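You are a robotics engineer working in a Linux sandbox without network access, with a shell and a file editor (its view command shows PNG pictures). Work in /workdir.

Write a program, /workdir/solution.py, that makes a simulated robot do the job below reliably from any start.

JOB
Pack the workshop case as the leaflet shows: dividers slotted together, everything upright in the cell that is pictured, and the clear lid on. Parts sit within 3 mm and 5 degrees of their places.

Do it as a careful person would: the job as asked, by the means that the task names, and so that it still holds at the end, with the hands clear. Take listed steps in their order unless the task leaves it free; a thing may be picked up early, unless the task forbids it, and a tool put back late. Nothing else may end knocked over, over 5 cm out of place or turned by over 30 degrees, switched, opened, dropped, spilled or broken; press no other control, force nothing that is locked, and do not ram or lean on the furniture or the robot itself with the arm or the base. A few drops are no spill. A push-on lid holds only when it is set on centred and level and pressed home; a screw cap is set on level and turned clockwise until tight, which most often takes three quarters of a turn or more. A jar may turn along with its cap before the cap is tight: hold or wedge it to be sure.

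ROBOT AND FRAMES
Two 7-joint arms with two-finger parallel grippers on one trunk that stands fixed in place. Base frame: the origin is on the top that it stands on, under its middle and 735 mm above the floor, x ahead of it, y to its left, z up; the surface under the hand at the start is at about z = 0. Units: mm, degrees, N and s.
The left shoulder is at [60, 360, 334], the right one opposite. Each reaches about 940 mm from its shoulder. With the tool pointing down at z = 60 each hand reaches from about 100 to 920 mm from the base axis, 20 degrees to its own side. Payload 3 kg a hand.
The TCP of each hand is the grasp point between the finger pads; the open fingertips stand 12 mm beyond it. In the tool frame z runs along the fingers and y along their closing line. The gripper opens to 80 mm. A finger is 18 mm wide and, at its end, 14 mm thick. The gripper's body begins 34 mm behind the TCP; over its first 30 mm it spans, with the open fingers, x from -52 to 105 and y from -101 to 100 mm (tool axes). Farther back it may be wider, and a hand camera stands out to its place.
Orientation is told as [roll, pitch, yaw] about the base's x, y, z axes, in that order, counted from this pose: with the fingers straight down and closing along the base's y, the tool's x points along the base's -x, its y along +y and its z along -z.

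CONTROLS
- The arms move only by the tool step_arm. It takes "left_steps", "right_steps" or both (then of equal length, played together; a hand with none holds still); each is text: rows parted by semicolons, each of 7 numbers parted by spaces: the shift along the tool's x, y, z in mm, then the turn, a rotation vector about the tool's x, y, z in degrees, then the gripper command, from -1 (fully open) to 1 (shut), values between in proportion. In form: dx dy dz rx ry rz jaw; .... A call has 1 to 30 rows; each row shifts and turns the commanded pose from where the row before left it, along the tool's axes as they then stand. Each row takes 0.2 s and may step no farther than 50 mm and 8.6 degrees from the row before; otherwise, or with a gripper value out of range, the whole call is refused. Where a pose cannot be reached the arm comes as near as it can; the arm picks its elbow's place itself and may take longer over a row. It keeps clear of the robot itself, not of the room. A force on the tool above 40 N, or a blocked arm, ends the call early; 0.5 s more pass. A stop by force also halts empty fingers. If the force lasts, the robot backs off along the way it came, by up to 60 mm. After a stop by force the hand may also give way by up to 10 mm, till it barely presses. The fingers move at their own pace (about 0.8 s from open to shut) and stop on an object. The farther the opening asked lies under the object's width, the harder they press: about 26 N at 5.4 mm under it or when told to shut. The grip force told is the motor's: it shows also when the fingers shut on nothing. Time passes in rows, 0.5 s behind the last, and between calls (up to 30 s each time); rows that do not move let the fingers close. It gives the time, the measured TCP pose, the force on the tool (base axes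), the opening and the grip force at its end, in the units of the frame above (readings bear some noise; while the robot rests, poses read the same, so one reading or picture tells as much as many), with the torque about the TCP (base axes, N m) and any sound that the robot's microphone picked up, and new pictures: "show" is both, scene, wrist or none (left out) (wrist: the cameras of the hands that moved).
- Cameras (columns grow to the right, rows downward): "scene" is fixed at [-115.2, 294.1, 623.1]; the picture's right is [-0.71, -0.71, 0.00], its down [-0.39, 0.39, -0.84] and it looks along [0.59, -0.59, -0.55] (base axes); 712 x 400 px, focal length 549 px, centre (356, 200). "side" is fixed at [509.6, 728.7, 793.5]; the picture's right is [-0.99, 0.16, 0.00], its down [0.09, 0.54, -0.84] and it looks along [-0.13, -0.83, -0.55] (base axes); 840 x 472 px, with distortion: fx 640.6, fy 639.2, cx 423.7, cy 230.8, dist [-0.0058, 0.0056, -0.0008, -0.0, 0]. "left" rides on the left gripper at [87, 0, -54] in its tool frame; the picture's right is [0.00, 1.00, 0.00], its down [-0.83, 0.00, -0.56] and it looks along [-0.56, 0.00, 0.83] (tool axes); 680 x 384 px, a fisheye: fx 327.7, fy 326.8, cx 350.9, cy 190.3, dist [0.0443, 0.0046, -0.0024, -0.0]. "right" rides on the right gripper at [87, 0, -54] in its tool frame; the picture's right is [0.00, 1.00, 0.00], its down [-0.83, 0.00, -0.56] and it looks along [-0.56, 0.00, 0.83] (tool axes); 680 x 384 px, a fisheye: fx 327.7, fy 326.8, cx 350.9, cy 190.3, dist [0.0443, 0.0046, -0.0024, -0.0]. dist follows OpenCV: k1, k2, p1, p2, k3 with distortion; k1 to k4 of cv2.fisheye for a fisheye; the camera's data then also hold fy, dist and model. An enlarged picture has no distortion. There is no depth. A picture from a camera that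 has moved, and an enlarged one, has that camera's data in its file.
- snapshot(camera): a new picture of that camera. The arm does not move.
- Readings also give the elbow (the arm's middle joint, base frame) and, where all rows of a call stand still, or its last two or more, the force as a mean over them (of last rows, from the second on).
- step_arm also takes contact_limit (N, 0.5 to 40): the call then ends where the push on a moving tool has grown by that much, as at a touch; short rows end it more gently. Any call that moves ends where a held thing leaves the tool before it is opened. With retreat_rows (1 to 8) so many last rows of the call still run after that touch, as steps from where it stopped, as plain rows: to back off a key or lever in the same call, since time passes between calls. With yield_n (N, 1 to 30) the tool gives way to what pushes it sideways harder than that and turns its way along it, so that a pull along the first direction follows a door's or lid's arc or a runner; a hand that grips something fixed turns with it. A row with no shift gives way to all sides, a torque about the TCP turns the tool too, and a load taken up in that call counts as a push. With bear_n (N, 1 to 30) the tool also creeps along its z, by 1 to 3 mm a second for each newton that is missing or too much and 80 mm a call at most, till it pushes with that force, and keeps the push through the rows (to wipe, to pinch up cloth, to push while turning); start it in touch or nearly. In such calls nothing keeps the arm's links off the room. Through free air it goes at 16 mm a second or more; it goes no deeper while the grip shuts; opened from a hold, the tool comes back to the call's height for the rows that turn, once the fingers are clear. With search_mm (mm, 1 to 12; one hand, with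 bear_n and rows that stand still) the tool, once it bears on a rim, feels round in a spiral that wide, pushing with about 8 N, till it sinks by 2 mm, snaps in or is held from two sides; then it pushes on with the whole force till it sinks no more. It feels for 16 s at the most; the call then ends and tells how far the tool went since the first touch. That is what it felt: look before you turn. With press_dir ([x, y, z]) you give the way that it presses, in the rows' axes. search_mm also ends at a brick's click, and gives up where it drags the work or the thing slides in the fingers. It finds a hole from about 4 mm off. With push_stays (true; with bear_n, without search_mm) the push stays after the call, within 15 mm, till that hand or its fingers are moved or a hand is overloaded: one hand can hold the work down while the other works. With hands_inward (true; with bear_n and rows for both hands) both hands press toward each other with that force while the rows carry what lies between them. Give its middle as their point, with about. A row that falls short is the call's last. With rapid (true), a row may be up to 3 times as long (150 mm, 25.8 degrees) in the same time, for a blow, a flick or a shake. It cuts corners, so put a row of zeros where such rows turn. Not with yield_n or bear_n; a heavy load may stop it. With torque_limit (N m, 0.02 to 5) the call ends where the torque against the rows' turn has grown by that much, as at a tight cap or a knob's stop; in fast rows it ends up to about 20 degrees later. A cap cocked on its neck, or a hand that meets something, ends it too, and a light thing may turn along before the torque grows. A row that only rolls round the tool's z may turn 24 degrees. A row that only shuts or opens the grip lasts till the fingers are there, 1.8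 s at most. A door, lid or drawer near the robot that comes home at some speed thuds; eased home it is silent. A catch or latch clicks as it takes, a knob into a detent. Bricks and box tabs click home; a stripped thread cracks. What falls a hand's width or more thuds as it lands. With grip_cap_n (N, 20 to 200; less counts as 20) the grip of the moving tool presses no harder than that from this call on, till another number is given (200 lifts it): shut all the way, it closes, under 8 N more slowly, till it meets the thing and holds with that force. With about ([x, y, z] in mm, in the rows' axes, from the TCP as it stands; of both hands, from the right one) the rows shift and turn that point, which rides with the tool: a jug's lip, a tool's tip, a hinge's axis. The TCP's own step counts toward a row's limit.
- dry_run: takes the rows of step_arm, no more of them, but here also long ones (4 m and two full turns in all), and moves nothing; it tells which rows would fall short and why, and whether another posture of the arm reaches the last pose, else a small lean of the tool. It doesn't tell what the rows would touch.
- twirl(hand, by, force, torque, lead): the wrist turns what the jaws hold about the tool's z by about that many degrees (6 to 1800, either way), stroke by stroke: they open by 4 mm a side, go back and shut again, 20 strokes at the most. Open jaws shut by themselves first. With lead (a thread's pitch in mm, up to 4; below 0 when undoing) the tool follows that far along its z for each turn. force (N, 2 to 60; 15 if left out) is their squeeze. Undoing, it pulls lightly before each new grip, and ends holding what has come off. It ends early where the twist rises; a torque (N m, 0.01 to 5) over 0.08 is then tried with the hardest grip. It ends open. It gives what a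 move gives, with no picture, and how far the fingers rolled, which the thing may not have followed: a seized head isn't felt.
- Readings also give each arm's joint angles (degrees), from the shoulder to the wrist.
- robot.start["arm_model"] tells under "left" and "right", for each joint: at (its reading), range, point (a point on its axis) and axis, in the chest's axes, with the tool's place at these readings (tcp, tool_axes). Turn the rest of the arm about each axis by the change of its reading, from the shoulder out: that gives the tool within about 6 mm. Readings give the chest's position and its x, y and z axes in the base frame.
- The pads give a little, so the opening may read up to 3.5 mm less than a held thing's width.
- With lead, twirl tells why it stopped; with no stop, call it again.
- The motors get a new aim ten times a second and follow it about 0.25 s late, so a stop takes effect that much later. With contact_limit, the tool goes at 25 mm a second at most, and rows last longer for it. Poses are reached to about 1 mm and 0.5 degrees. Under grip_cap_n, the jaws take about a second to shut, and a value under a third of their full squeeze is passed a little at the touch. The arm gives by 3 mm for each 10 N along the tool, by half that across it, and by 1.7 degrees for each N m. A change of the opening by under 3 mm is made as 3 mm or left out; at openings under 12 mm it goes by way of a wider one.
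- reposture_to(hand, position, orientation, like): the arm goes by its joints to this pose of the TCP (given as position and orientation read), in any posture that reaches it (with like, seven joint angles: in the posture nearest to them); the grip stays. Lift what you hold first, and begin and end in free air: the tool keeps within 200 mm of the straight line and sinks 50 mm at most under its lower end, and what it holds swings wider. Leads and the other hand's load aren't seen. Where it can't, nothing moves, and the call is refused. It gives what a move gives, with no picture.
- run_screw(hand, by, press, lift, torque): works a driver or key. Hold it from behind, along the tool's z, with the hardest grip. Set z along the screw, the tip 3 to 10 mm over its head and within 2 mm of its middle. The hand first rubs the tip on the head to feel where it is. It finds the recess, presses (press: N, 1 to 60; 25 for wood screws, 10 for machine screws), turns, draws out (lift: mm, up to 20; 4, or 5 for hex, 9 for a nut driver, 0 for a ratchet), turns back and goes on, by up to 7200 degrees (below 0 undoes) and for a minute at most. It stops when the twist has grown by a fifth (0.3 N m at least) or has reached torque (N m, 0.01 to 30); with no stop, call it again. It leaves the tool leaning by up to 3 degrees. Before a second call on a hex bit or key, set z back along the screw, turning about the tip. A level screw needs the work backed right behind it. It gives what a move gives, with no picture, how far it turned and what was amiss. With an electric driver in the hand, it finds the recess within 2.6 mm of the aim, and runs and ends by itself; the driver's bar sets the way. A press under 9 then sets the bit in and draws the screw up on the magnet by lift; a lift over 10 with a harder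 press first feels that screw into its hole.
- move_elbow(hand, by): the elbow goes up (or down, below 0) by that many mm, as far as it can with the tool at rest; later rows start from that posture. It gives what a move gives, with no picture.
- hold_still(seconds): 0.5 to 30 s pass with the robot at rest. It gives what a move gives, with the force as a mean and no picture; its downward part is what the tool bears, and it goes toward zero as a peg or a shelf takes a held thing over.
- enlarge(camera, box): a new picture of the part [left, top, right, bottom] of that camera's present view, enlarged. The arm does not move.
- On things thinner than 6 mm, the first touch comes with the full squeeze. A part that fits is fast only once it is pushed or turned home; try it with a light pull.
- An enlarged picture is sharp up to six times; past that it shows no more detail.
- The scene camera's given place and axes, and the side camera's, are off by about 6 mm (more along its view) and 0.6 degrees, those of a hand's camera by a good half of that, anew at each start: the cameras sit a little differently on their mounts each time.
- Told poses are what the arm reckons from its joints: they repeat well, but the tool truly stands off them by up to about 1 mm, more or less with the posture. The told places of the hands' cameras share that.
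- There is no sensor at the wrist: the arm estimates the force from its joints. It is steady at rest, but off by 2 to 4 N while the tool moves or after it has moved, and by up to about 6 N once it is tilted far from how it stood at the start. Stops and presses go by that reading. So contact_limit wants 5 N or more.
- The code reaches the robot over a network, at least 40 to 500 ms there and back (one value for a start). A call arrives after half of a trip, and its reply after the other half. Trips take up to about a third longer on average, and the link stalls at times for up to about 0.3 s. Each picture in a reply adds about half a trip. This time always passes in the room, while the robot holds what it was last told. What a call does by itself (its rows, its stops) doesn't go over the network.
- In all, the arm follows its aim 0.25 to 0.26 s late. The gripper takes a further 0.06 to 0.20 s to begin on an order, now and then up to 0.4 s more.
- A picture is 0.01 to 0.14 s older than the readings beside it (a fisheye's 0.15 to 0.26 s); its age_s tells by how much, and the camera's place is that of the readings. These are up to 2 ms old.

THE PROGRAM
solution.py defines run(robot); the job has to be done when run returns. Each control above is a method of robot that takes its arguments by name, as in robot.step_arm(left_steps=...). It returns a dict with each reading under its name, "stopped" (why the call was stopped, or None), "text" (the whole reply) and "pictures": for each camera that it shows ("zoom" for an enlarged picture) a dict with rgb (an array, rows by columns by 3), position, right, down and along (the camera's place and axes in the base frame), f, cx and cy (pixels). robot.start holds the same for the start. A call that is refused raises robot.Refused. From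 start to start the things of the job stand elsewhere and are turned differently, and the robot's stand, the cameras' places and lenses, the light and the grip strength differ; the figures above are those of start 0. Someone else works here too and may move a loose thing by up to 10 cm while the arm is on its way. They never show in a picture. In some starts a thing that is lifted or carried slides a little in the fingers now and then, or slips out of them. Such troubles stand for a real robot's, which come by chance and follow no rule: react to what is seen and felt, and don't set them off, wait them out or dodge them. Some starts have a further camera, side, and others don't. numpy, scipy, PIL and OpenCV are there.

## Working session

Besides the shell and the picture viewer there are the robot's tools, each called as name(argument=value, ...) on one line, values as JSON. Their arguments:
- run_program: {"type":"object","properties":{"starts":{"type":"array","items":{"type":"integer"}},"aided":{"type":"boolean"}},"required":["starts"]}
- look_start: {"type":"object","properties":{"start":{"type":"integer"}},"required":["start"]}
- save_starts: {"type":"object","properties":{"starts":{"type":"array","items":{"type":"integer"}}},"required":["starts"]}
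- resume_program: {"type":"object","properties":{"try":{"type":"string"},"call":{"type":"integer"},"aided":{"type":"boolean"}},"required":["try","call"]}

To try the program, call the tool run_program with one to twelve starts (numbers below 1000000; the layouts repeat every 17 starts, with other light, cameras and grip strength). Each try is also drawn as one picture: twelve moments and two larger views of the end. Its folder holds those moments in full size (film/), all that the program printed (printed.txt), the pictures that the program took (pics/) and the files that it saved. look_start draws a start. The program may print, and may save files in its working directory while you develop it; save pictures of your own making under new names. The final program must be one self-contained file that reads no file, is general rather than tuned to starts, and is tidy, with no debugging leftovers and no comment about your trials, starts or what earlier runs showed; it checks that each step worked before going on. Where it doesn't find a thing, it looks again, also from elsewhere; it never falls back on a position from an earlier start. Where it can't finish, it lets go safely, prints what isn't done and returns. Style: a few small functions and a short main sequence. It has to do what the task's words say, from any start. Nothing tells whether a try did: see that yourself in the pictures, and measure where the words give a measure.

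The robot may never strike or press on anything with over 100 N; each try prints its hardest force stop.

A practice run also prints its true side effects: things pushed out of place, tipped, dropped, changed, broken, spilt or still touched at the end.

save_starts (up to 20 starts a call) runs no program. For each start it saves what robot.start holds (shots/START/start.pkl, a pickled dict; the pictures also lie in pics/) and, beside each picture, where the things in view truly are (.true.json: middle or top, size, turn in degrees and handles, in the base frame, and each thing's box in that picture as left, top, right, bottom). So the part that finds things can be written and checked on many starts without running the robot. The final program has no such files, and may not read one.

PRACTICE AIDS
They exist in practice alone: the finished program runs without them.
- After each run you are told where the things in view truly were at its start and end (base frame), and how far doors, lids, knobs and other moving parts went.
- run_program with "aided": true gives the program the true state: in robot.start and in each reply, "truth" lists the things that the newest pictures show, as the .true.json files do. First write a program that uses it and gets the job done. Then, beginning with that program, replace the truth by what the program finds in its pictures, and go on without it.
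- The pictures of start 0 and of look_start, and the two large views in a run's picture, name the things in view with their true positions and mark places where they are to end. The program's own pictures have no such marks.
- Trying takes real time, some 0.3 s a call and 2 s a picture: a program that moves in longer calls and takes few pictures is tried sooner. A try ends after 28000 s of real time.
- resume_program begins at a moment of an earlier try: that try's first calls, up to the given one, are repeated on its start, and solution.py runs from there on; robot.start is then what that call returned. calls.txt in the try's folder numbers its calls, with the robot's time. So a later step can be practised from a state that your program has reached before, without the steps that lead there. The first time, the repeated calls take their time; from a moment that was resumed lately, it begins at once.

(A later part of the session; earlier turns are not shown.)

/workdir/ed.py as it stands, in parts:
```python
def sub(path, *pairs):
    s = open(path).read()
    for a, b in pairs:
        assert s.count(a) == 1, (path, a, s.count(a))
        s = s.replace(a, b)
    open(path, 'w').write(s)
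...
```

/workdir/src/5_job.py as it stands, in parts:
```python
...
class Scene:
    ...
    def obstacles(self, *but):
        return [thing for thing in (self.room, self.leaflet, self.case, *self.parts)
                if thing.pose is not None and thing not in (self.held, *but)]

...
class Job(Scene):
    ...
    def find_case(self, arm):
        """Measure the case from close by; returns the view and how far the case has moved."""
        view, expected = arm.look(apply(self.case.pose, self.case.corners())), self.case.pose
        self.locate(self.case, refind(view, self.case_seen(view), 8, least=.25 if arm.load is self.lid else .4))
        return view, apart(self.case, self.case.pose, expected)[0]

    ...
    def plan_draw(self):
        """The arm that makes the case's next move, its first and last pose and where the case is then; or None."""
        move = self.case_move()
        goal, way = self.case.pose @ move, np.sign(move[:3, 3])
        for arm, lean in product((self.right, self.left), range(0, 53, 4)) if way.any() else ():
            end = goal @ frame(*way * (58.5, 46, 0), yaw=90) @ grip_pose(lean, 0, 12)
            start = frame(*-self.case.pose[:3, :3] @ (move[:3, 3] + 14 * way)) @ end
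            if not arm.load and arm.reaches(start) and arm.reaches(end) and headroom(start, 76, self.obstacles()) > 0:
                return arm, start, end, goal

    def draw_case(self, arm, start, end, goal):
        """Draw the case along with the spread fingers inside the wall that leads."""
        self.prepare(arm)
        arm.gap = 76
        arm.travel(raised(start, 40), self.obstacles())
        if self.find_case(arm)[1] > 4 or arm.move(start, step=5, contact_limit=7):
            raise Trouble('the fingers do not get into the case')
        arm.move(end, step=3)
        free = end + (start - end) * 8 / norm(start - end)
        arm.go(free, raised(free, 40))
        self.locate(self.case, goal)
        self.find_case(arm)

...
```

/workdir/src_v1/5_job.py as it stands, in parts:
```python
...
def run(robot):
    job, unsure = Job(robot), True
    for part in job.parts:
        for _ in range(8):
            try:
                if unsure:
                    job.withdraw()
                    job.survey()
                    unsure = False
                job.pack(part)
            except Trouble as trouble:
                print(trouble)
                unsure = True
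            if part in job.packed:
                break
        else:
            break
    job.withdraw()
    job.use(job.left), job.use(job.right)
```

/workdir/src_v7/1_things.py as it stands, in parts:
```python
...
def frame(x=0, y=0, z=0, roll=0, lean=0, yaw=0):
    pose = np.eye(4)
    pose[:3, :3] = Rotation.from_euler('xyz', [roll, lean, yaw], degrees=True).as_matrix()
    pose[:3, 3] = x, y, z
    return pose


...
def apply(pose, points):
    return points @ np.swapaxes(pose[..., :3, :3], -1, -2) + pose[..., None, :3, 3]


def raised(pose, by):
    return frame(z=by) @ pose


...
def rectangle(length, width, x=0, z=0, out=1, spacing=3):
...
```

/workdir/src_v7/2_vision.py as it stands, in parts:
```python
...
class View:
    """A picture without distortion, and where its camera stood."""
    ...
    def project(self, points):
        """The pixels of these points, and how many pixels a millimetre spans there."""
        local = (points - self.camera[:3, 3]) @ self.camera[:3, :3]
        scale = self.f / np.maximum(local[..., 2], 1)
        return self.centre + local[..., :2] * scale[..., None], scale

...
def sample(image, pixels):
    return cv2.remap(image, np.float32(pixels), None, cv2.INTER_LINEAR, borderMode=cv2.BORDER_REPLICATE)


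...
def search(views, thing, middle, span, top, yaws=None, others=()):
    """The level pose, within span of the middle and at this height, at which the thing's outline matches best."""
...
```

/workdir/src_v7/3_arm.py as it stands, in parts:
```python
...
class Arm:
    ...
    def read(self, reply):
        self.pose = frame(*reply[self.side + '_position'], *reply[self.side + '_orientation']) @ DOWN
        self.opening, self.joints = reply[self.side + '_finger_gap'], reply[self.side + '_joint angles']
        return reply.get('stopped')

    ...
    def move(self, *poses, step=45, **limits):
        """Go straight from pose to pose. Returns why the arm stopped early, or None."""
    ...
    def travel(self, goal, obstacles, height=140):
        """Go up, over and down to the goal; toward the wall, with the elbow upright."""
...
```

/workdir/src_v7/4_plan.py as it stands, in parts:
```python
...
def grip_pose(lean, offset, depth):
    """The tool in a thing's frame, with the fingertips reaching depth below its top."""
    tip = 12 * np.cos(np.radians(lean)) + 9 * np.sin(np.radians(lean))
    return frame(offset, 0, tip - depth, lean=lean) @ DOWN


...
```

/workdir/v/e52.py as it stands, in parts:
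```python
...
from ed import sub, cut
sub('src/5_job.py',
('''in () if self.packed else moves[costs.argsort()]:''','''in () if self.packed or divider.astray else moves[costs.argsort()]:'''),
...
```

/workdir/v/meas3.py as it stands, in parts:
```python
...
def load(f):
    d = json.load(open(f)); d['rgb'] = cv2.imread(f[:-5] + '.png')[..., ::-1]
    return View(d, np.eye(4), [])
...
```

View /workdir/v/a.png

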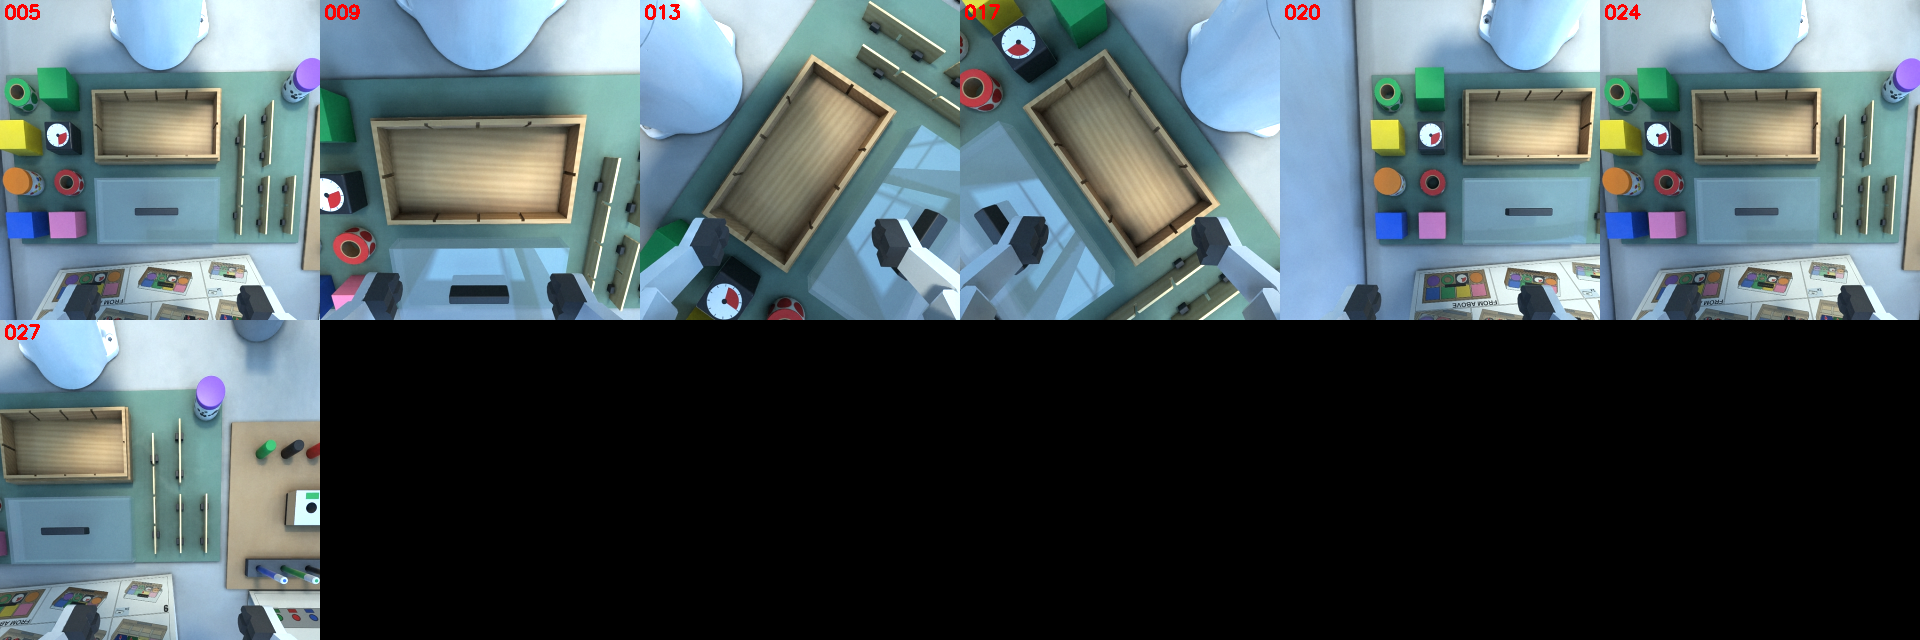

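```bash
cd /workdir && cat > v/fs.py <<'EOF'
import pickle,sys
C=pickle.load(open(f'runs/{sys.argv[1]}/calls.pkl','rb'))
for i in range(int(sys.argv[2]),int(sys.argv[3])+1):
    n,k,r=C[i-1]
    if n!='step_arm': continue
    rows=k.get('right_steps','').split(';')
    print(i,len(rows),rows[0],'|',r['right_position'],r['right_orientation'],'F',r['right_wrist_force'],'T',r['right_ft_torque'],'J',r['right_joint angles'],'gap',r['right_finger_gap'])
    if r.get('stopped'): print('     ',r['text'][:0],[l for l in r['text'].split('\n') if 'force' in l.lower() and 'stop' in l.lower()][:1], [l[:200] for l in r['text'].split('\n') if any(w in l for w in ('touch','lean','struck','sound','short'))])
EOF
python3 v/fs.py 050_start2 54 56;python3 v/fs.py 050_start2 73 75; python3 v/fs.py 050_start2 81 83; python3 v/fs.py 050_start4 62 64;  grep -n "class View" -A32 src/2_vision.py
```

```text
54 8 -1.656 -0.073 4.672 -0.007 0.002 0.000 -0.900 | [283.9, -386.7, 43.9] [-0.2, 19.9, 5.6] F [-0.7, -1.1, 1.1] T [0.12, 0.07, -0.09] J [-59.5, 5.4, 48.6, 171.7, -22.4, 25.8, 6.1] gap 75.9
55 16 -2.776 0.014 -1.059 -0.010 0.001 0.000 -0.900 | [309.1, -384.6, 46.0] [-0.1, 19.9, 5.6] F [0.3, -0.8, -0.2] T [-0.02, 0.17, -0.13] J [-57.8, 8.0, 47.6, 167.5, -23.6, 28.6, 7.9] gap 75.9
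       ['stopped in row 10 (right hand): the force on the tool passed its limit at 40 N (the readings are from after the stop); the commanded pose is now the measured one'] []
56 2 -13.835 0.647 -3.630 -0.053 0.019 0.003 -0.900 | [311.3, -383.6, 46.0] [-0.1, 19.9, 5.6] F [1.4, -0.8, 0.6] T [0.1, 0.25, -0.15] J [-57.4, 8.4, 47.4, 167.0, -23.8, 28.9, 8.2] gap 75.9
       ['stopped in row 2 (right hand): the force on the tool passed its limit at 65 N (the readings are from after the stop); the commanded pose is now the measured one'] []
73 9 -1.377 0.022 4.285 0.017 -0.022 -0.025 -0.900 | [298.9, -384.6, 44.6] [0.2, 16.2, 6.0] F [0.2, -0.8, -0.2] T [0.03, 0.12, 0.0] J [23.2, 3.9, -27.1, 172.2, -2.6, 20.3, -7.6] gap 75.9
74 11 -2.751 0.010 -0.771 0.010 -0.018 0.023 -0.900 | [318.7, -382.1, 45.1] [-0.2, 15.9, 5.9] F [0.1, -0.6, -1.4] T [-0.03, 0.29, 0.01] J [23.4, 5.5, -25.7, 169.2, -0.3, 21.5, -8.1] gap 75.9
       ['stopped in row 9 (right hand): the force on the tool passed its limit at 40 N (the readings are from after the stop); the commanded pose is now the measured one'] []
75 2 -3.563 -0.288 -0.188 -0.260 0.105 0.155 -0.900 | [321.6, -382.4, 84.1] [-0.3, 15.8, 5.8] F [-1.1, -0.6, -1.7] T [0.23, 0.08, -0.08] J [22.7, -5.8, -29.0, 169.9, -12.0, 31.2, -0.4] gap 75.9
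81 9 -1.269 -0.093 4.313 0.010 -0.003 0.015 -0.900 | [306.3, -383.9, 44.2] [0.1, 16.1, 6.0] F [0.1, 0.2, 0.0] T [0.04, 0.02, -0.07] J [23.6, 4.7, -26.8, 171.1, -0.9, 20.6, -8.4] gap 75.9
82 9 -2.719 0.030 -0.790 0.010 -0.014 0.015 -0.900 | [330.8, -382.1, 44.7] [0.3, 16.1, 5.6] F [-2.6, 0.5, 2.6] T [-0.04, 0.04, 0.07] J [23.1, 6.9, -24.8, 167.0, 2.7, 22.8, -10.2] gap 75.9
83 2 6.670 0.984 2.407 0.396 -0.122 -0.252 -0.900 | [324.2, -380.9, 83.8] [-0.4, 15.8, 6.1] F [-0.2, 0.7, -1.4] T [-0.03, 0.13, -0.05] J [23.6, -5.4, -29.3, 169.5, -11.7, 31.3, -0.5] gap 75.9
62 9 -1.825 -0.012 4.083 -0.011 0.024 0.033 -0.900 | [271.8, -349.0, 45.0] [0.0, 24.0, 2.9] F [-0.4, -0.8, 0.0] T [0.21, -0.13, 0.25] J [-12.6, 3.3, 14.6, 171.7, -2.2, 29.1, 1.5] gap 76.0
63 20 -2.679 0.089 -1.178 0.005 0.001 -0.008 -0.900 | [330.7, -344.1, 44.5] [-0.5, 24.1, 2.9] F [-3.2, -0.8, 2.4] T [-0.12, 0.06, 0.0] J [-11.6, 8.9, 13.7, 161.6, -5.0, 34.0, 4.1] gap 76.0
64 2 7.878 -0.402 3.273 -0.393 -0.084 -0.163 -0.900 | [322.5, -345.4, 84.8] [0.5, 23.7, 3.4] F [0.4, -0.8, -1.5] T [0.29, 0.07, 0.0] J [-12.1, -1.7, 15.4, 164.4, 1.3, 40.9, -1.3] gap 76.0
20:class View:
21-    """A picture without distortion, and where its camera stood."""
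22-
23-    def __init__(self, picture, mount, boxes):
24-        self.camera = camera_pose(picture) @ mount
25-        self.rgb = cv2.GaussianBlur(np.float32(picture['rgb']) / 255, (0, 0), .6)
26-        self.f, self.centre = picture['f'], np.array([picture['cx'], picture['cy']])
27-        self.free = self.cells_past(boxes)
28-
29-    def project(self, points):
30-        """The pixels of these points, and how many pixels a millimetre spans there."""
31-        local = (points - self.camera[:3, 3]) @ self.camera[:3, :3]
32-        scale = self.f / np.maximum(local[..., 2], 1)
33-        return self.centre + local[..., :2] * scale[..., None], scale
34-
35-    def past(self, boxes, points):
36-        """Whether the camera sees these points past all the boxes."""
37-        clear = np.full(points.shape[:-1], True)
38-        for pose, size in boxes:
39-            eye, ends = apply(inv(pose), self.camera[None, :3, 3]), apply(inv(pose), points)
40-            low, high = ((side * np.array(size) - eye) / (ends - eye) for side in (-.5, .5))
41-            clear &= np.minimum(low, high).max(-1) > np.minimum(np.maximum(low, high).min(-1), 1)
42-        return clear
43-
44-    def cells_past(self, boxes):
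45-        """For each cell of 4 x 4 pixels: whether none of these boxes is seen there."""
46-        rays = (np.mgrid[2:self.rgb.shape[1]:4, 2:self.rgb.shape[0]:4].transpose(1, 2, 0) - self.centre) / self.f
47-        free = self.past(boxes, apply(self.camera, 1000 * np.dstack([rays, np.ones(rays.shape[:2])])))
48-        return np.pad(free[1:-1, 1:-1], 1)
49-
50-    def shows(self, pixels):
51-        cells = np.clip(pixels / 4, 0, np.array(self.free.shape) - 1).astype(int)
52-        return self.free[cells[..., 0], cells[..., 1]]
```

```bash
cd /workdir && cp solution.py v/sol_050.py && cat > solution.py <<'EOF'
def run(robot):
    for i in range(16):
        r = robot.step_arm(right_steps='-2.776 0.014 -1.059 0 0 0 -0.9; 0 0 0 0 0 0 -0.9; 0 0 0 0 0 0 -0.9', **({'show': 'both'} if i in (9,) else {}))
        print(i, r['right_position'], r['right_wrist_force'], r['right_ft_torque'], r['right_finger_gap'], r['right_finger_force'], r['right_elbow'], (r['stopped'] or '')[:60])
        if r['stopped']: break
    robot.snapshot(camera='right'); robot.snapshot(camera='scene')
EOF
```

```text
(no output)
```

resume_program(try="050_start2", call=54)

```text
start 2: the program ran to its end; ended at 150 s after 18 calls; force stops 0; side effects: case base is still touched; picture: runs/051_start2/film.png
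truly, at the start (base frame, mm): workshop case middle [287.0, -369.0, 25.0], turned -89.0 degrees; long divider middle [379.0, -203.0, 22.0], turned 1.0 degrees; short divider middle [433.0, -152.0, 22.0], turned 1.0 degrees; short divider middle [432.0, -102.0, 22.0], turned 1.0 degrees; short divider middle [298.0, -154.0, 22.0], turned 1.0 degrees; pink note cube middle [475.0, -546.0, 31.0], turned -89.0 degrees; yellow note cube middle [312.0, -631.0, 31.0], turned -89.0 degrees; green note cube middle [225.0, -550.0, 31.0], turned -89.0 degrees; blue note cube middle [477.0, -628.0, 31.0], turned -89.0 degrees; pin tub middle [394.0, -629.0, 31.0], turned -89.0 degrees; timer middle [310.0, -549.0, 28.0], turned -89.0 degrees; magnet tub middle [207.0, -103.0, 31.0], turned -89.0 degrees; red sticker roll middle [392.0, -547.0, 19.0], turned -89.0 degrees; green sticker roll middle [227.0, -632.0, 19.0], turned -89.0 degrees; clear lid middle [447.0, -366.0, 37.0], turned -89.0 degrees; blue ink cartridge middle [487.0, 15.0, 60.0], turned -90.0 degrees
truly, at the end (base frame, mm): workshop case middle [284.0, -386.0, 25.0], turned -84.0 degrees; long divider middle [379.0, -203.0, 22.0], turned 1.0 degrees; short divider middle [433.0, -152.0, 22.0], turned 1.0 degrees; short divider middle [432.0, -102.0, 22.0], turned 1.0 degrees; short divider middle [298.0, -154.0, 22.0], turned 1.0 degrees; pink note cube middle [475.0, -546.0, 31.0], turned -89.0 degrees; yellow note cube middle [312.0, -631.0, 31.0], turned -89.0 degrees; green note cube middle [225.0, -550.0, 31.0], turned -89.0 degrees; blue note cube middle [477.0, -628.0, 31.0], turned -89.0 degrees; pin tub middle [394.0, -629.0, 31.0], turned -89.0 degrees; timer middle [310.0, -549.0, 28.0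], turned -89.0 degrees; magnet tub middle [207.0, -103.0, 31.0], turned -89.0 degrees; red sticker roll middle [392.0, -547.0, 19.0], turned -89.0 degrees; green sticker roll middle [227.0, -632.0, 19.0], turned -89.0 degrees; clear lid middle [447.0, -366.0, 37.0], turned -89.0 degrees; green work board middle [347.0, -368.0, 9.0], turned -89.0 degrees
0 [286.9, -386.6, 44.1] [-0.9, -1.2, 0.4] [0.11, 0.06, 0.0] 75.9 0.0 [157.0, -403.0, 643.1] 
1 [290.3, -386.5, 44.0] [-0.7, -0.9, 0.5] [0.06, 0.07, -0.04] 75.9 0.0 [159.1, -404.9, 642.1] 
2 [292.8, -385.7, 44.0] [-0.5, -0.8, 0.6] [0.07, 0.12, -0.09] 75.9 0.1 [160.0, -406.1, 642.1] 
3 [295.7, -385.5, 45.0] [-0.6, -0.6, 0.3] [0.09, 0.15, -0.07] 75.9 0.0 [160.0, -406.1, 642.1] 
4 [298.1, -385.7, 45.1] [-3.1, -0.6, 1.6] [0.08, 0.08, -0.07] 75.9 0.0 [161.1, -406.9, 641.1] 
5 [300.6, -385.7, 45.3] [-3.1, -1.0, 1.9] [0.09, 0.09, -0.11] 75.9 0.2 [162.1, -409.0, 639.9] 
6 [304.5, -385.1, 45.1] [-3.0, -1.2, 2.3] [0.11, 0.08, 0.05] 75.9 0.1 [163.9, -411.0, 639.9] 
7 [307.6, -385.1, 45.1] [-3.1, -0.8, 2.1] [0.11, 0.17, 0.07] 75.9 0.0 [165.1, -411.9, 639.1] 
8 [310.5, -384.2, 45.7] [-2.8, -0.9, 3.5] [0.11, 0.15, -0.11] 75.9 0.0 [166.1, -412.9, 638.0] 
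9 [312.8, -384.2, 45.5] [-3.4, -1.3, 3.0] [0.04, 0.21, 0.07] 75.9 0.0 [167.2, -414.1, 638.0] 
10 [316.9, -383.6, 45.8] [-2.9, -0.9, 5.2] [-0.02, 0.14, 0.12] 75.9 0.1 [168.1, -416.2, 637.2] 
11 [319.3, -383.5, 45.9] [-3.8, -1.2, 3.6] [0.02, 0.15, 0.0] 75.9 0.0 [169.0, -416.9, 636.9] 
12 [322.4, -383.8, 45.2] [-2.8, -0.6, 2.6] [0.04, 0.13, 0.06] 75.9 0.1 [171.1, -420.0, 635.1] 
13 [325.8, -382.8, 46.2] [-1.5, -1.2, 1.5] [0.06, 0.13, -0.03] 75.9 0.0 [172.2, -420.1, 635.1] 
14 [328.5, -382.4, 45.6] [-3.8, -1.0, 3.4] [-0.02, 0.08, -0.03] 75.9 0.1 [173.2, -425.0, 632.8] 
15 [330.7, -382.6, 45.9] [-3.7, -1.0, 2.5] [0.05, 0.14, -0.03] 75.9 0.1 [174.0, -426.0, 633.1]
```

```bash
cd /workdir && cat > solution.py <<'EOF'
import numpy as np
def run(robot):
    lean = np.radians(robot.start['right_orientation'][1])
    def go(dx, dz, n, **k):
        a, b = -dx * np.cos(lean) + dz * np.sin(lean), -dx * np.sin(lean) - dz * np.cos(lean)
        r = robot.step_arm(right_steps=';'.join(['%.3f 0 %.3f 0 0 0 -0.9' % (a / n, b / n)] * n), **k)
        print(dx, dz, r['right_position'], r['right_wrist_force'], (r['stopped'] or '')[:120])
    go(47.5, 3, 16, contact_limit=12)
    go(-8, 0, 1)
    go(0, 40, 1)
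EOF
```

```text
(no output)
```

resume_program(try="050_start2", call=54)

```text
start 2: the program ran to its end; ended at 132 s after 3 calls; force stops 0; side effects: none; picture: runs/052_start2/film.png
truly, at the start (base frame, mm): workshop case middle [287.0, -369.0, 25.0], turned -89.0 degrees; long divider middle [379.0, -203.0, 22.0], turned 1.0 degrees; short divider middle [433.0, -152.0, 22.0], turned 1.0 degrees; short divider middle [432.0, -102.0, 22.0], turned 1.0 degrees; short divider middle [298.0, -154.0, 22.0], turned 1.0 degrees; pink note cube middle [475.0, -546.0, 31.0], turned -89.0 degrees; yellow note cube middle [312.0, -631.0, 31.0], turned -89.0 degrees; green note cube middle [225.0, -550.0, 31.0], turned -89.0 degrees; blue note cube middle [477.0, -628.0, 31.0], turned -89.0 degrees; pin tub middle [394.0, -629.0, 31.0], turned -89.0 degrees; timer middle [310.0, -549.0, 28.0], turned -89.0 degrees; magnet tub middle [207.0, -103.0, 31.0], turned -89.0 degrees; red sticker roll middle [392.0, -547.0, 19.0], turned -89.0 degrees; green sticker roll middle [227.0, -632.0, 19.0], turned -89.0 degrees; clear lid middle [447.0, -366.0, 37.0], turned -89.0 degrees; blue ink cartridge middle [487.0, 15.0, 60.0], turned -90.0 degrees
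truly, at the end (base frame, mm): workshop case middle [256.0, -389.0, 25.0], turned -84.0 degrees; long divider middle [379.0, -203.0, 22.0], turned 1.0 degrees; short divider middle [433.0, -152.0, 22.0], turned 1.0 degrees; short divider middle [432.0, -102.0, 22.0], turned 1.0 degrees; short divider middle [298.0, -154.0, 22.0], turned 1.0 degrees; pink note cube middle [475.0, -546.0, 31.0], turned -89.0 degrees; yellow note cube middle [312.0, -631.0, 31.0], turned -89.0 degrees; green note cube middle [225.0, -550.0, 31.0], turned -89.0 degrees; blue note cube middle [477.0, -628.0, 31.0], turned -89.0 degrees; pin tub middle [394.0, -629.0, 31.0], turned -89.0 degrees; timer middle [310.0, -549.0, 28.0], turned -89.0 degrees; magnet tub middle [207.0, -103.0, 31.0], turned -89.0 degrees; red sticker roll middle [392.0, -547.0, 19.0], turned -89.0 degrees; green sticker roll middle [227.0, -632.0, 19.0], turned -89.0 degrees; clear lid middle [447.0, -366.0, 37.0], turned -89.0 degrees; green work board middle [347.0, -368.0, 9.0], turned -89.0 degrees
47.5 3 [300.4, -386.0, 45.8] [0.4, -0.7, -0.7] stopped in row 8 (right hand): the force on the tool changed by as much as was asked; the commanded pose now lies on the
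-8 0 [292.0, -385.9, 45.6] [0.9, -0.4, -0.3] 
0 40 [292.9, -385.9, 86.0] [-0.2, -0.8, -1.1]
```

```bash
cd /workdir && cat > v/pink.py <<'EOF'
import sys,pickle
exec(''.join(open(f'src/{n}.py').read() for n in ('1_things', '2_vision', '3_arm', '4_plan', '5_job')))
import glob
def load(f):
    d=np.load(f); v=View.__new__(View); v.rgb=np.float32(d['rgb'])/255; v.camera=d['camera']; v.f=float(d['f']); v.centre=d['centre']; v.free=d['free']; return v
import re
rows=[]
for r in sorted(glob.glob('runs/0[345]*/log.txt')):
    L=open(r).read(); m=re.search(r'^\s+leaflet \[.*$',L,re.M)
    d={a.strip():np.array(b.split(),float) for a,b in re.findall(r'([a-z ]+) \[([^\]]*)\]',m.group(0).split('ASTRAY')[0])} if m else None
    if 'start18' in r: d={'pink cub':(437,-541),'yellow c':(273,-625),'green cu':(187,-544),'blue cub':(438,-623),'pin tub':(355,-624),'magnet t':(171,-96),'red roll':(354,-542),'timer':(272,-543)}
    if not d or 'pink cub' not in d: continue
    fs=sorted(glob.glob(r[:-7]+'view0[012]*.npz'))[4:7]
    if len(fs)<3: continue
    out=[]
    for n,z,off in (('pink cub',54,0),('yellow c',54,0),('green cu',54,0),('blue cub',54,0),('pin tub',53,0),('red roll',30,20),('magnet t',53,0)):
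        if n not in d: out+= [np.nan]*2; continue
        v=load(fs[2] if n[0]=='m' else fs[0]); p=v.project(np.array([[d[n][0]+off,d[n][1],z]]))[0][0].astype(int)
        if not (3<p[0]<v.rgb.shape[1]-3 and 3<p[1]<v.rgb.shape[0]-3): out+=[np.nan]*2; continue
        c=v.rgb[p[1]-2:p[1]+3,p[0]-2:p[0]+3].mean((0,1)); h,s,_=cv2.cvtColor(c[None,None],cv2.COLOR_RGB2HSV)[0,0]
        out+=[(h+180)%360-180 if n[0]=='r' else h,s]
    rows.append((r[5:-8],out))
A=np.array([o for _,o in rows]); np.set_printoptions(precision=2,suppress=True,linewidth=200)
print(len(A)); 
for q in (0,5,50,95,100): print(q,np.nanpercentile(A,q,axis=0))
print([ (n,np.array(o)) for n,o in rows if 'start18' in n])
for i in np.argsort(A[:,0])[:6]: print(rows[i][0],A[i,:2])
EOF
python3 v/pink.py; sed -n '53,150p' src/2_vision.py
```

```text
84
0 [288.17   0.34  50.47   0.64 140.15   0.65 221.77   0.75  25.87   0.64  -7.96   0.61 254.46   0.34]
5 [304.85   0.35  54.21   0.68 140.95   0.65 222.07   0.76  26.19   0.68  -5.28   0.64 255.22   0.38]
50 [315.79   0.38  57.5    0.7  145.93   0.68 222.92   0.79  27.88   0.72  -3.02   0.65 262.52   0.46]
95 [327.23   0.42  62.26   0.74 151.03   0.74 223.59   0.82  29.4    0.76  -1.26   0.68 272.69   0.56]
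100 [329.57   0.44  66.55   0.77 154.63   0.75 224.41   0.84  30.76   0.77  -0.76   0.71 276.26   0.57]
[('050_start18', array([288.17,   0.37,  58.93,   0.67, 147.87,   0.67, 223.41,   0.83,  29.3 ,   0.64,  -7.89,   0.61, 256.87,   0.47], dtype=float32))]
050_start18 [288.17   0.37]
044_start341 [292.94   0.37]
044_start342 [297.03   0.34]
048_start427 [303.96   0.34]
043_start7 [304.72   0.35]
041_start7 [305.57   0.35]

    def share(self, thing, pose):
        """How much of the thing's outline is in view."""
        return self.shows(self.project(apply(pose, thing.edges[:, :3]))[0]).mean()

    def edges(self, thing, pose, window):
        """Near each edge point of the thing: the innermost place where its face ends."""
        points, normals = apply(pose, thing.edges[:, :3]), thing.edges[:, 3:] @ pose[:3, :3].T
        pixels, scale = self.project(points)
        along = self.project(points + np.cross(pose[:3, 2], normals))[0] - pixels
        along /= norm(along, axis=1, keepdims=True) + 1e-9
        across = along[:, ::-1] * (1, -1)
        across *= np.sign(np.sum((self.project(points + normals)[0] - pixels) * across, 1))[:, None]
        limit = np.clip(window * scale, 1.5, 40)
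        steps = np.arange(-limit.max() - 4, limit.max() + 4, .5)
        probes = pixels[:, None] + steps[:, None] * across[:, None]
        profile = np.mean([sample(self.rgb, probes + k * along[:, None]) for k in (-1.5, 0, 1.5)], 0)
        change, rise = (gaussian_filter1d(p, 1.6, axis=1, order=1) for p in (profile, thing.tint(profile)))
        fall = np.where(np.reshape(thing.coloured, (-1, 1)), norm(change, axis=-1) - .002, -rise)
        before, here, after = fall[:, :-2], fall[:, 1:-1], fall[:, 2:]
        peak = (here >= before) & (here > after) & (np.abs(steps[1:-1]) < limit[:, None])
        peak &= (here > .002) & (here > .35 * np.max(here * peak, axis=1, keepdims=True))
        first = np.arange(len(points)), peak.argmax(1)
        bend = np.minimum((before - 2 * here + after)[first], -1e-9)
        offset = steps[1:-1][first[1]] + .25 * (before - after)[first] / bend
        seen = self.shows(pixels)
        return pixels + offset[:, None] * across, across, seen & peak.any(1), seen


def sample(image, pixels):
    return cv2.remap(image, np.float32(pixels), None, cv2.INTER_LINEAR, borderMode=cv2.BORDER_REPLICATE)


def fit(view, thing, pose, slack, window=3):
    """Fit the thing's edges, starting from pose; slack tells how far each of its figures may be off.

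    Returns the pose and its support: the share of the edge points in view that agree with it,
    among those that run lengthwise or those that run across, whichever is less.
    """
    def gaps(change):
        expected, scale = view.project(apply(pose @ frame(*change[:6]), thing.edges[:, :3]))
        return (np.sum((expected - pixels) * across, 1) + change[6]) / np.minimum(scale, 3)

    def misfit(change):
        gap = gaps(change)[hit] * 5 / window
        return np.r_[np.sign(gap) * np.sqrt(np.log1p(gap ** 2)), 2 * change / slack]

    change, slack = np.zeros(7), np.r_[slack, .3]
    for window in (window, max(window / 2, 1.4), 1.2, .8):
        pixels, across, hit, seen = view.edges(thing, pose @ frame(*change[:6]), window)
        change = least_squares(misfit, change, x_scale=slack, method='lm', max_nfev=150).x
    agree, ends = hit & (np.abs(gaps(change)) < .5), np.abs(thing.edges[:, 3]) > .7
    support = min(agree[group].sum() / max(seen[group].sum(), min(group.sum() / 4, 20)) for group in (ends, ~ends))
    return pose @ frame(*change[:6]), support


def depth_inside(block, pose, points):
    """How far the points lie inside a block's outline, and how high its top is at each."""
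    x, y, length, width, top, radius, slope = block
    yaw = np.arctan2(pose[1, 0], pose[0, 0])
    dx, dy = points[..., 0] - pose[0, 3], points[..., 1] - pose[1, 3]
    u, v = dx * np.cos(yaw) + dy * np.sin(yaw) - x, dy * np.cos(yaw) - dx * np.sin(yaw) - y
    outside = np.hypot(np.maximum(np.abs(u) - length / 2 + radius, 0),
                       np.maximum(np.abs(v) - width / 2 + radius, 0))
    return radius - outside, pose[2, 3] + top + slope * u


def outline_field(views, thing, grid, others):
    """The direction, as a complex number, in which the thing's tint falls off on a level grid."""
    field, nearest = np.zeros(grid.shape[:2], np.complex64), np.full(grid.shape[:2], np.inf)
    for view in views:
        pixels = view.project(grid)[0]
        plan = cv2.GaussianBlur(sample(thing.tint(view.rgb), pixels), (0, 0), .8)
        dx, dy = np.gradient(-plan)
        distance = norm(grid - view.camera[:3, 3], axis=-1)
        better = view.shows(pixels) & (distance < nearest)
        field[better] = ((dx + 1j * dy) / (np.hypot(dx, dy) + .015))[better]
        nearest[better] = distance[better]
    for other in others:
        field[depth_inside((0, 0, *other.size[:2], 0, 0, 0), other.pose, grid)[0] > -3] = 0
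    return field


def search(views, thing, middle, span, top, yaws=None, others=()):
    """The level pose, within span of the middle and at this height, at which the thing's outline matches best."""
    radius = norm(thing.edges[:, :2], axis=1).max()
    if yaws is None:
        yaws = [0] if thing.round else np.arange(0, thing.symmetry, min(5, 90 / radius))
    span = np.broadcast_to(span, 2).astype(int)
    xs, ys = (m + fft.ifftshift(np.arange(n) - n // 2) for m, n in
              zip(middle, [fft.next_fast_len(int(2 * (s + radius + 3))) for s in span]))
    spectra = {}
    for z in np.unique(thing.edges[:, 2]):
        grid = np.stack(np.meshgrid(np.sort(xs), np.sort(ys), top + z, indexing='ij'), -1)[:, :, 0]
        spectra[z] = fft.fft2(fft.ifftshift(outline_field(views, thing, grid, others)))
    allowed = np.outer(np.abs(xs - middle[0]) <= span[0], np.abs(ys - middle[1]) <= span[1])
    best, pose = -np.inf, None
    for yaw in yaws:
```

```bash
cd /workdir && cat > v/wb.py <<'EOF'
import sys,pickle,glob,re
exec(''.join(open(f'src/{n}.py').read() for n in ('1_things', '2_vision', '3_arm', '4_plan', '5_job')))
def load(f):
    d=np.load(f); v=View.__new__(View); v.rgb=np.float32(d['rgb'])/255; v.camera=d['camera']; v.f=float(d['f']); v.centre=d['centre']; v.free=d['free']; return v
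R=[];names=[]
for r in sorted(glob.glob('runs/0[345]*/log.txt')):
    L=open(r).read(); m=re.search(r'^\s+leaflet \[.*$',L,re.M)
    d={a.strip():np.array(b.split(),float) for a,b in re.findall(r'([a-z ]+) \[([^\]]*)\]',m.group(0).split('ASTRAY')[0])} if m else None
    if 'start18' in r: d={'case':(250,-363,-89),'pink cub':(437,-541),'yellow c':(273,-625),'green cu':(187,-544),'blue cub':(438,-623),'pin tub':(355,-624),'magnet t':(171,-96),'red roll':(354,-542),'timer':(272,-543)}
    if not d or any(n not in d for n in ('pink cub','yellow c','green cu','blue cub','pin tub','red roll','magnet t')): continue
    al=sorted(glob.glob(r[:-7]+'view0[012]*.npz')); fs=al[4:7]
    if len(fs)<3 or int(al[0][-7:-4])>8: continue
    log=pickle.load(open(r[:-7]+'log.pkl','rb'))
    rims=[]
    for f in al[1:4]:
        e=[x for x in log if x['call']==int(f[-7:-4]) and x['name']=='case']
        if not e: continue
        e=max(e,key=lambda x:x['support']); v=load(f)
        rims.append(sample(v.rgb,v.project(apply(e['pose'],rectangle(227,115)[:,:3]))[0][None])[0])
    if not rims: continue
    out=[np.median(np.vstack(rims),0)]
    for n,z,off in (('pink cub',54,0),('yellow c',54,0),('green cu',54,0),('blue cub',54,0),('pin tub',53,0),('red roll',30,20),('magnet t',53,0)):
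        v=load(fs[2] if n[0]=='m' else fs[0]); p=v.project(np.array([[d[n][0]+off,d[n][1],z]]))[0][0].astype(int)
        out.append(v.rgb[p[1]-2:p[1]+3,p[0]-2:p[0]+3].mean((0,1)) if (3<p[0]<v.rgb.shape[1]-3 and 3<p[1]<v.rgb.shape[0]-3) else np.full(3,np.nan))
    R.append(out); names.append(r[5:-8])
R=np.float32(R); np.set_printoptions(precision=2,suppress=True,linewidth=200)
W=R[:,0]/R[:,0].mean(1,keepdims=True); print(len(R),'wood',np.percentile(W,(0,5,50,95,100),axis=0),np.percentile(R[:,0].max(1),(0,50,100)))
nom=np.median(W,0)
for k in (0,.7,1):
    H=cv2.cvtColor(np.float32(np.nan_to_num(R[:,1:]*((nom/W)**k)[:,None])),cv2.COLOR_RGB2HSV); H[:,5,0]=(H[:,5,0]+180)%360-180; H[np.isnan(R[:,1:,0])]=np.nan
    print('k',k)
    for q in (0,50,100): print(q,np.nanpercentile(H[...,0],q,axis=0).round(),np.nanpercentile(H[...,1],q,axis=0))
EOF
python3 v/wb.py; sed -n '160,260p' src/2_vision.py | grep -n -A42 "^def evidence"
cat > solution.py <<'EOF'
import numpy as np
def run(robot):
    lean = np.radians(robot.start['right_orientation'][1])
    def row(dx, dz):
        return '%.3f 0 %.3f 0 0 0 -0.9' % (-dx * np.cos(lean) + dz * np.sin(lean), -dx * np.sin(lean) - dz * np.cos(lean))
    def go(rows, **k):
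        r = robot.step_arm(right_steps=';'.join(rows), **k)
        print(len(rows), r['right_position'], r['right_wrist_force'], (r['stopped'] or '')[:80])
    go([row(3, -1.5)] * 4)
    go([row(3, .9)] * 12, contact_limit=12)
    go([row(-8, 0), row(0, 40)])
EOF
```

```text
6:def evidence(view, thing, wood, lookalikes, greys):
7-    """How much each pixel speaks for the thing's own colour and for white, with the case's wood as the standard.
8-
9-    Nothing counts where one of the boxes of lookalikes is seen, and no grey where one of the greys is.
10-    """
11-    def vote(seen, boxes, against=-.4):
12-        cells = np.float32(view.free & view.cells_past(lookalikes + boxes)).T
13-        return np.where(seen, seen, against) * cv2.resize(cells, seen.shape[::-1], interpolation=cv2.INTER_NEAREST)
14-
15-    r, g, b = np.moveaxis(view.rgb / wood, -1, 0)
16-    grey = (b > 1.2 * r) & (b < 2 * g) & (g * g < 1.1 * r * b)
17-    if thing.thin:
18-        own = vote(np.clip(5.2 * g - 3.2 * r - 2.2, 0, 1) * (g < 1.27 * r) * (b < 1.19 * g) * (b > .8 * g), [], 0)
19-    elif thing.coloured:
20-        rgb = np.dstack([1.12 * r, g, .77 * b])
21-        own = vote(thing.tint(rgb) > .5 * brightness(rgb), [])
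22-    else:
23-        own = vote(grey & (g < .8), greys)
24-    return np.float32(np.dstack([own, vote(grey & (g > .75), greys) * thing.skin[:, 7].any()]))
25-
26-
27-def guesses(view, votes, count=7000):
28-    """Random poses, roughly level, that lie behind the pixels which speak for a thing."""
29-    spots = np.argwhere(votes.max(-1) > .5)[:, ::-1]
30-    pixels = DICE.choice(spots, count) if len(spots) else np.tile(view.centre, (count, 1))
31-    rays = np.c_[(pixels - view.centre) / view.f, np.ones(count)] @ view.camera[:3, :3].T
32-    poses = np.tile(np.eye(4), (count, 1, 1))
33-    heights = DICE.uniform(BOARD, 80, (count, 1))
34-    poses[:, :3, 3] = view.camera[:3, 3] + rays * (heights - view.camera[2, 3]) / rays[:, 2:]
35-    angles = np.c_[DICE.normal(0, .25, (count, 2)), DICE.uniform(0, 2 * np.pi, count)]
36-    poses[:, :3, :3] = Rotation.from_euler('xyz', angles).as_matrix()
37-    return poses
38-
39-
40-def climb(rate, poses, keep, size, step):
41-    """Take the best poses and improve each by random changes that move a thing of this size by about a step."""
42-    scores = np.hstack([rate(poses[first:first + 600]) for first in range(0, len(poses), 600)])
43-    tries = 600 // keep
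44-    best = np.argsort(-scores)[:keep]
45-    poses, scores = poses[best], scores[best]
46-    reach = np.r_[1 + np.divide(size, 100), 2 / np.hypot(np.roll(size, 1), np.roll(size, 2))]
47-    for _ in range(25):
48-        moves = DICE.normal(size=(keep * tries, 6)) * DICE.uniform(.1, 1.5, (keep * tries, 1)) * step * reachTraceback (most recent call last):
  File "/workdir/v/wb.py", line 13, in <module>
    log=pickle.load(open(r[:-7]+'log.pkl','rb'))
                    ~~~~^^^^^^^^^^^^^^^^^^^^^^^
FileNotFoundError: [Errno 2] No such file or directory: 'runs/039_start205/log.pkl'
```

resume_program(try="050_start2", call=54)

```text
start 2: the program ran to its end; ended at 133 s after 3 calls; force stops 0; side effects: none; picture: runs/053_start2/film.png
truly, at the start (base frame, mm): workshop case middle [287.0, -369.0, 25.0], turned -89.0 degrees; long divider middle [379.0, -203.0, 22.0], turned 1.0 degrees; short divider middle [433.0, -152.0, 22.0], turned 1.0 degrees; short divider middle [432.0, -102.0, 22.0], turned 1.0 degrees; short divider middle [298.0, -154.0, 22.0], turned 1.0 degrees; pink note cube middle [475.0, -546.0, 31.0], turned -89.0 degrees; yellow note cube middle [312.0, -631.0, 31.0], turned -89.0 degrees; green note cube middle [225.0, -550.0, 31.0], turned -89.0 degrees; blue note cube middle [477.0, -628.0, 31.0], turned -89.0 degrees; pin tub middle [394.0, -629.0, 31.0], turned -89.0 degrees; timer middle [310.0, -549.0, 28.0], turned -89.0 degrees; magnet tub middle [207.0, -103.0, 31.0], turned -89.0 degrees; red sticker roll middle [392.0, -547.0, 19.0], turned -89.0 degrees; green sticker roll middle [227.0, -632.0, 19.0], turned -89.0 degrees; clear lid middle [447.0, -366.0, 37.0], turned -89.0 degrees; blue ink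 cartridge middle [487.0, 15.0, 60.0], turned -90.0 degrees
truly, at the end (base frame, mm): workshop case middle [283.0, -386.0, 25.0], turned -84.0 degrees; long divider middle [379.0, -203.0, 22.0], turned 1.0 degrees; short divider middle [433.0, -152.0, 22.0], turned 1.0 degrees; short divider middle [432.0, -102.0, 22.0], turned 1.0 degrees; short divider middle [298.0, -154.0, 22.0], turned 1.0 degrees; pink note cube middle [475.0, -546.0, 31.0], turned -89.0 degrees; yellow note cube middle [312.0, -631.0, 31.0], turned -89.0 degrees; green note cube middle [225.0, -550.0, 31.0], turned -89.0 degrees; blue note cube middle [477.0, -628.0, 31.0], turned -89.0 degrees; pin tub middle [394.0, -629.0, 31.0], turned -89.0 degrees; timer middle [310.0, -549.0, 28.0], turned -89.0 degrees; magnet tub middle [207.0, -103.0, 31.0], turned -89.0 degrees; red sticker roll middle [392.0, -547.0, 19.0], turned -89.0 degrees; green sticker roll middle [227.0, -632.0, 19.0], turned -89.0 degrees; clear lid middle [447.0, -366.0, 37.0], turned -89.0 degrees; green work board middle [347.0, -368.0, 9.0], turned -89.0 degrees
4 [294.9, -386.2, 38.2] [-2.0, -1.7, -0.4] 
12 [331.1, -382.5, 49.4] [-2.8, -0.9, 2.3] 
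2 [323.6, -383.5, 89.9] [0.6, -0.4, -1.7]
```

```bash
cd /workdir && cat > v/e53.py <<'EOF'
import sys; sys.path.insert(0,'.')
from ed import sub, cut
sub('src/5_job.py',
('''(58.5, 46, 0), yaw=90) @ grip_pose(lean, 0, 12)
            start = frame(*-self.case.pose[:3, :3] @ (move[:3, 3] + 14 * way)) @ end
''','''(58.5, 47, 0), yaw=90) @ grip_pose(lean, 0, 8)
            start = frame(*-self.case.pose[:3, :3] @ (move[:3, 3] + 15 * way + (0, 0, 10))) @ end
'''),
('''        """Draw the case along with the spread fingers inside the wall that leads."""''','''        """Draw the case along by the wall that leads; the fingers rise as they go, lest they wedge on its rim."""'''),
('''        arm.travel(raised(start, 40), self.obstacles())
        if self.find_case(arm)[1] > 4''','''        arm.travel(raised(start, 46), self.obstacles())
        if self.find_case(arm)[1] > 4'''),
('''        arm.move(end, step=3)
        free = end + (start - end) * 8 / norm(start - end)
''','''        for _ in range(8):
            if not arm.move(end, step=3, contact_limit=12):
                break
        free = arm.pose + (start - end) * 8 / norm(start - end)
'''))
EOF
python3 v/e53.py; awk 'length>120' src/5_job.py; sed -i "s#log=pickle.load(open(r\[:-7\]+'log.pkl','rb'))#import os\n    if not os.path.exists(r[:-7]+'log.pkl'): continue\n    log=pickle.load(open(r[:-7]+'log.pkl','rb'))#" v/wb.py; python3 v/wb.py
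```

```text
83 wood [[1.06 1.02 0.76]
 [1.09 1.02 0.78]
 [1.13 1.04 0.82]
 [1.19 1.06 0.86]
 [1.22 1.06 0.89]] [0.38 0.43 0.65]
k 0
0 [288.  50. 140. 222.  26.  -8. 254.] [0.34 0.64 0.65 0.75 0.64 0.61 0.34]
50 [315.  58. 146. 223.  28.  -3. 262.] [0.38 0.7  0.68 0.79 0.72 0.65 0.46]
100 [330.  67. 155. 224.  31.  -1. 276.] [0.44 0.77 0.75 0.84 0.77 0.71 0.57]
k 0.7
0 [305.  54. 141. 222.  27.  -5. 256.] [0.35 0.67 0.64 0.75 0.67 0.63 0.35]
50 [317.  58. 146. 223.  28.  -3. 264.] [0.38 0.7  0.69 0.8  0.72 0.65 0.46]
100 [323.  63. 151. 223.  29.  -2. 276.] [0.41 0.75 0.75 0.82 0.75 0.69 0.56]
k 1
0 [308.  53. 141. 222.  27.  -5. 256.] [0.36 0.67 0.64 0.76 0.68 0.64 0.35]
50 [317.  58. 146. 223.  28.  -3. 264.] [0.38 0.71 0.69 0.79 0.72 0.65 0.46]
100 [321.  62. 150. 223.  29.  -2. 277.] [0.4  0.74 0.75 0.83 0.74 0.69 0.56]
```

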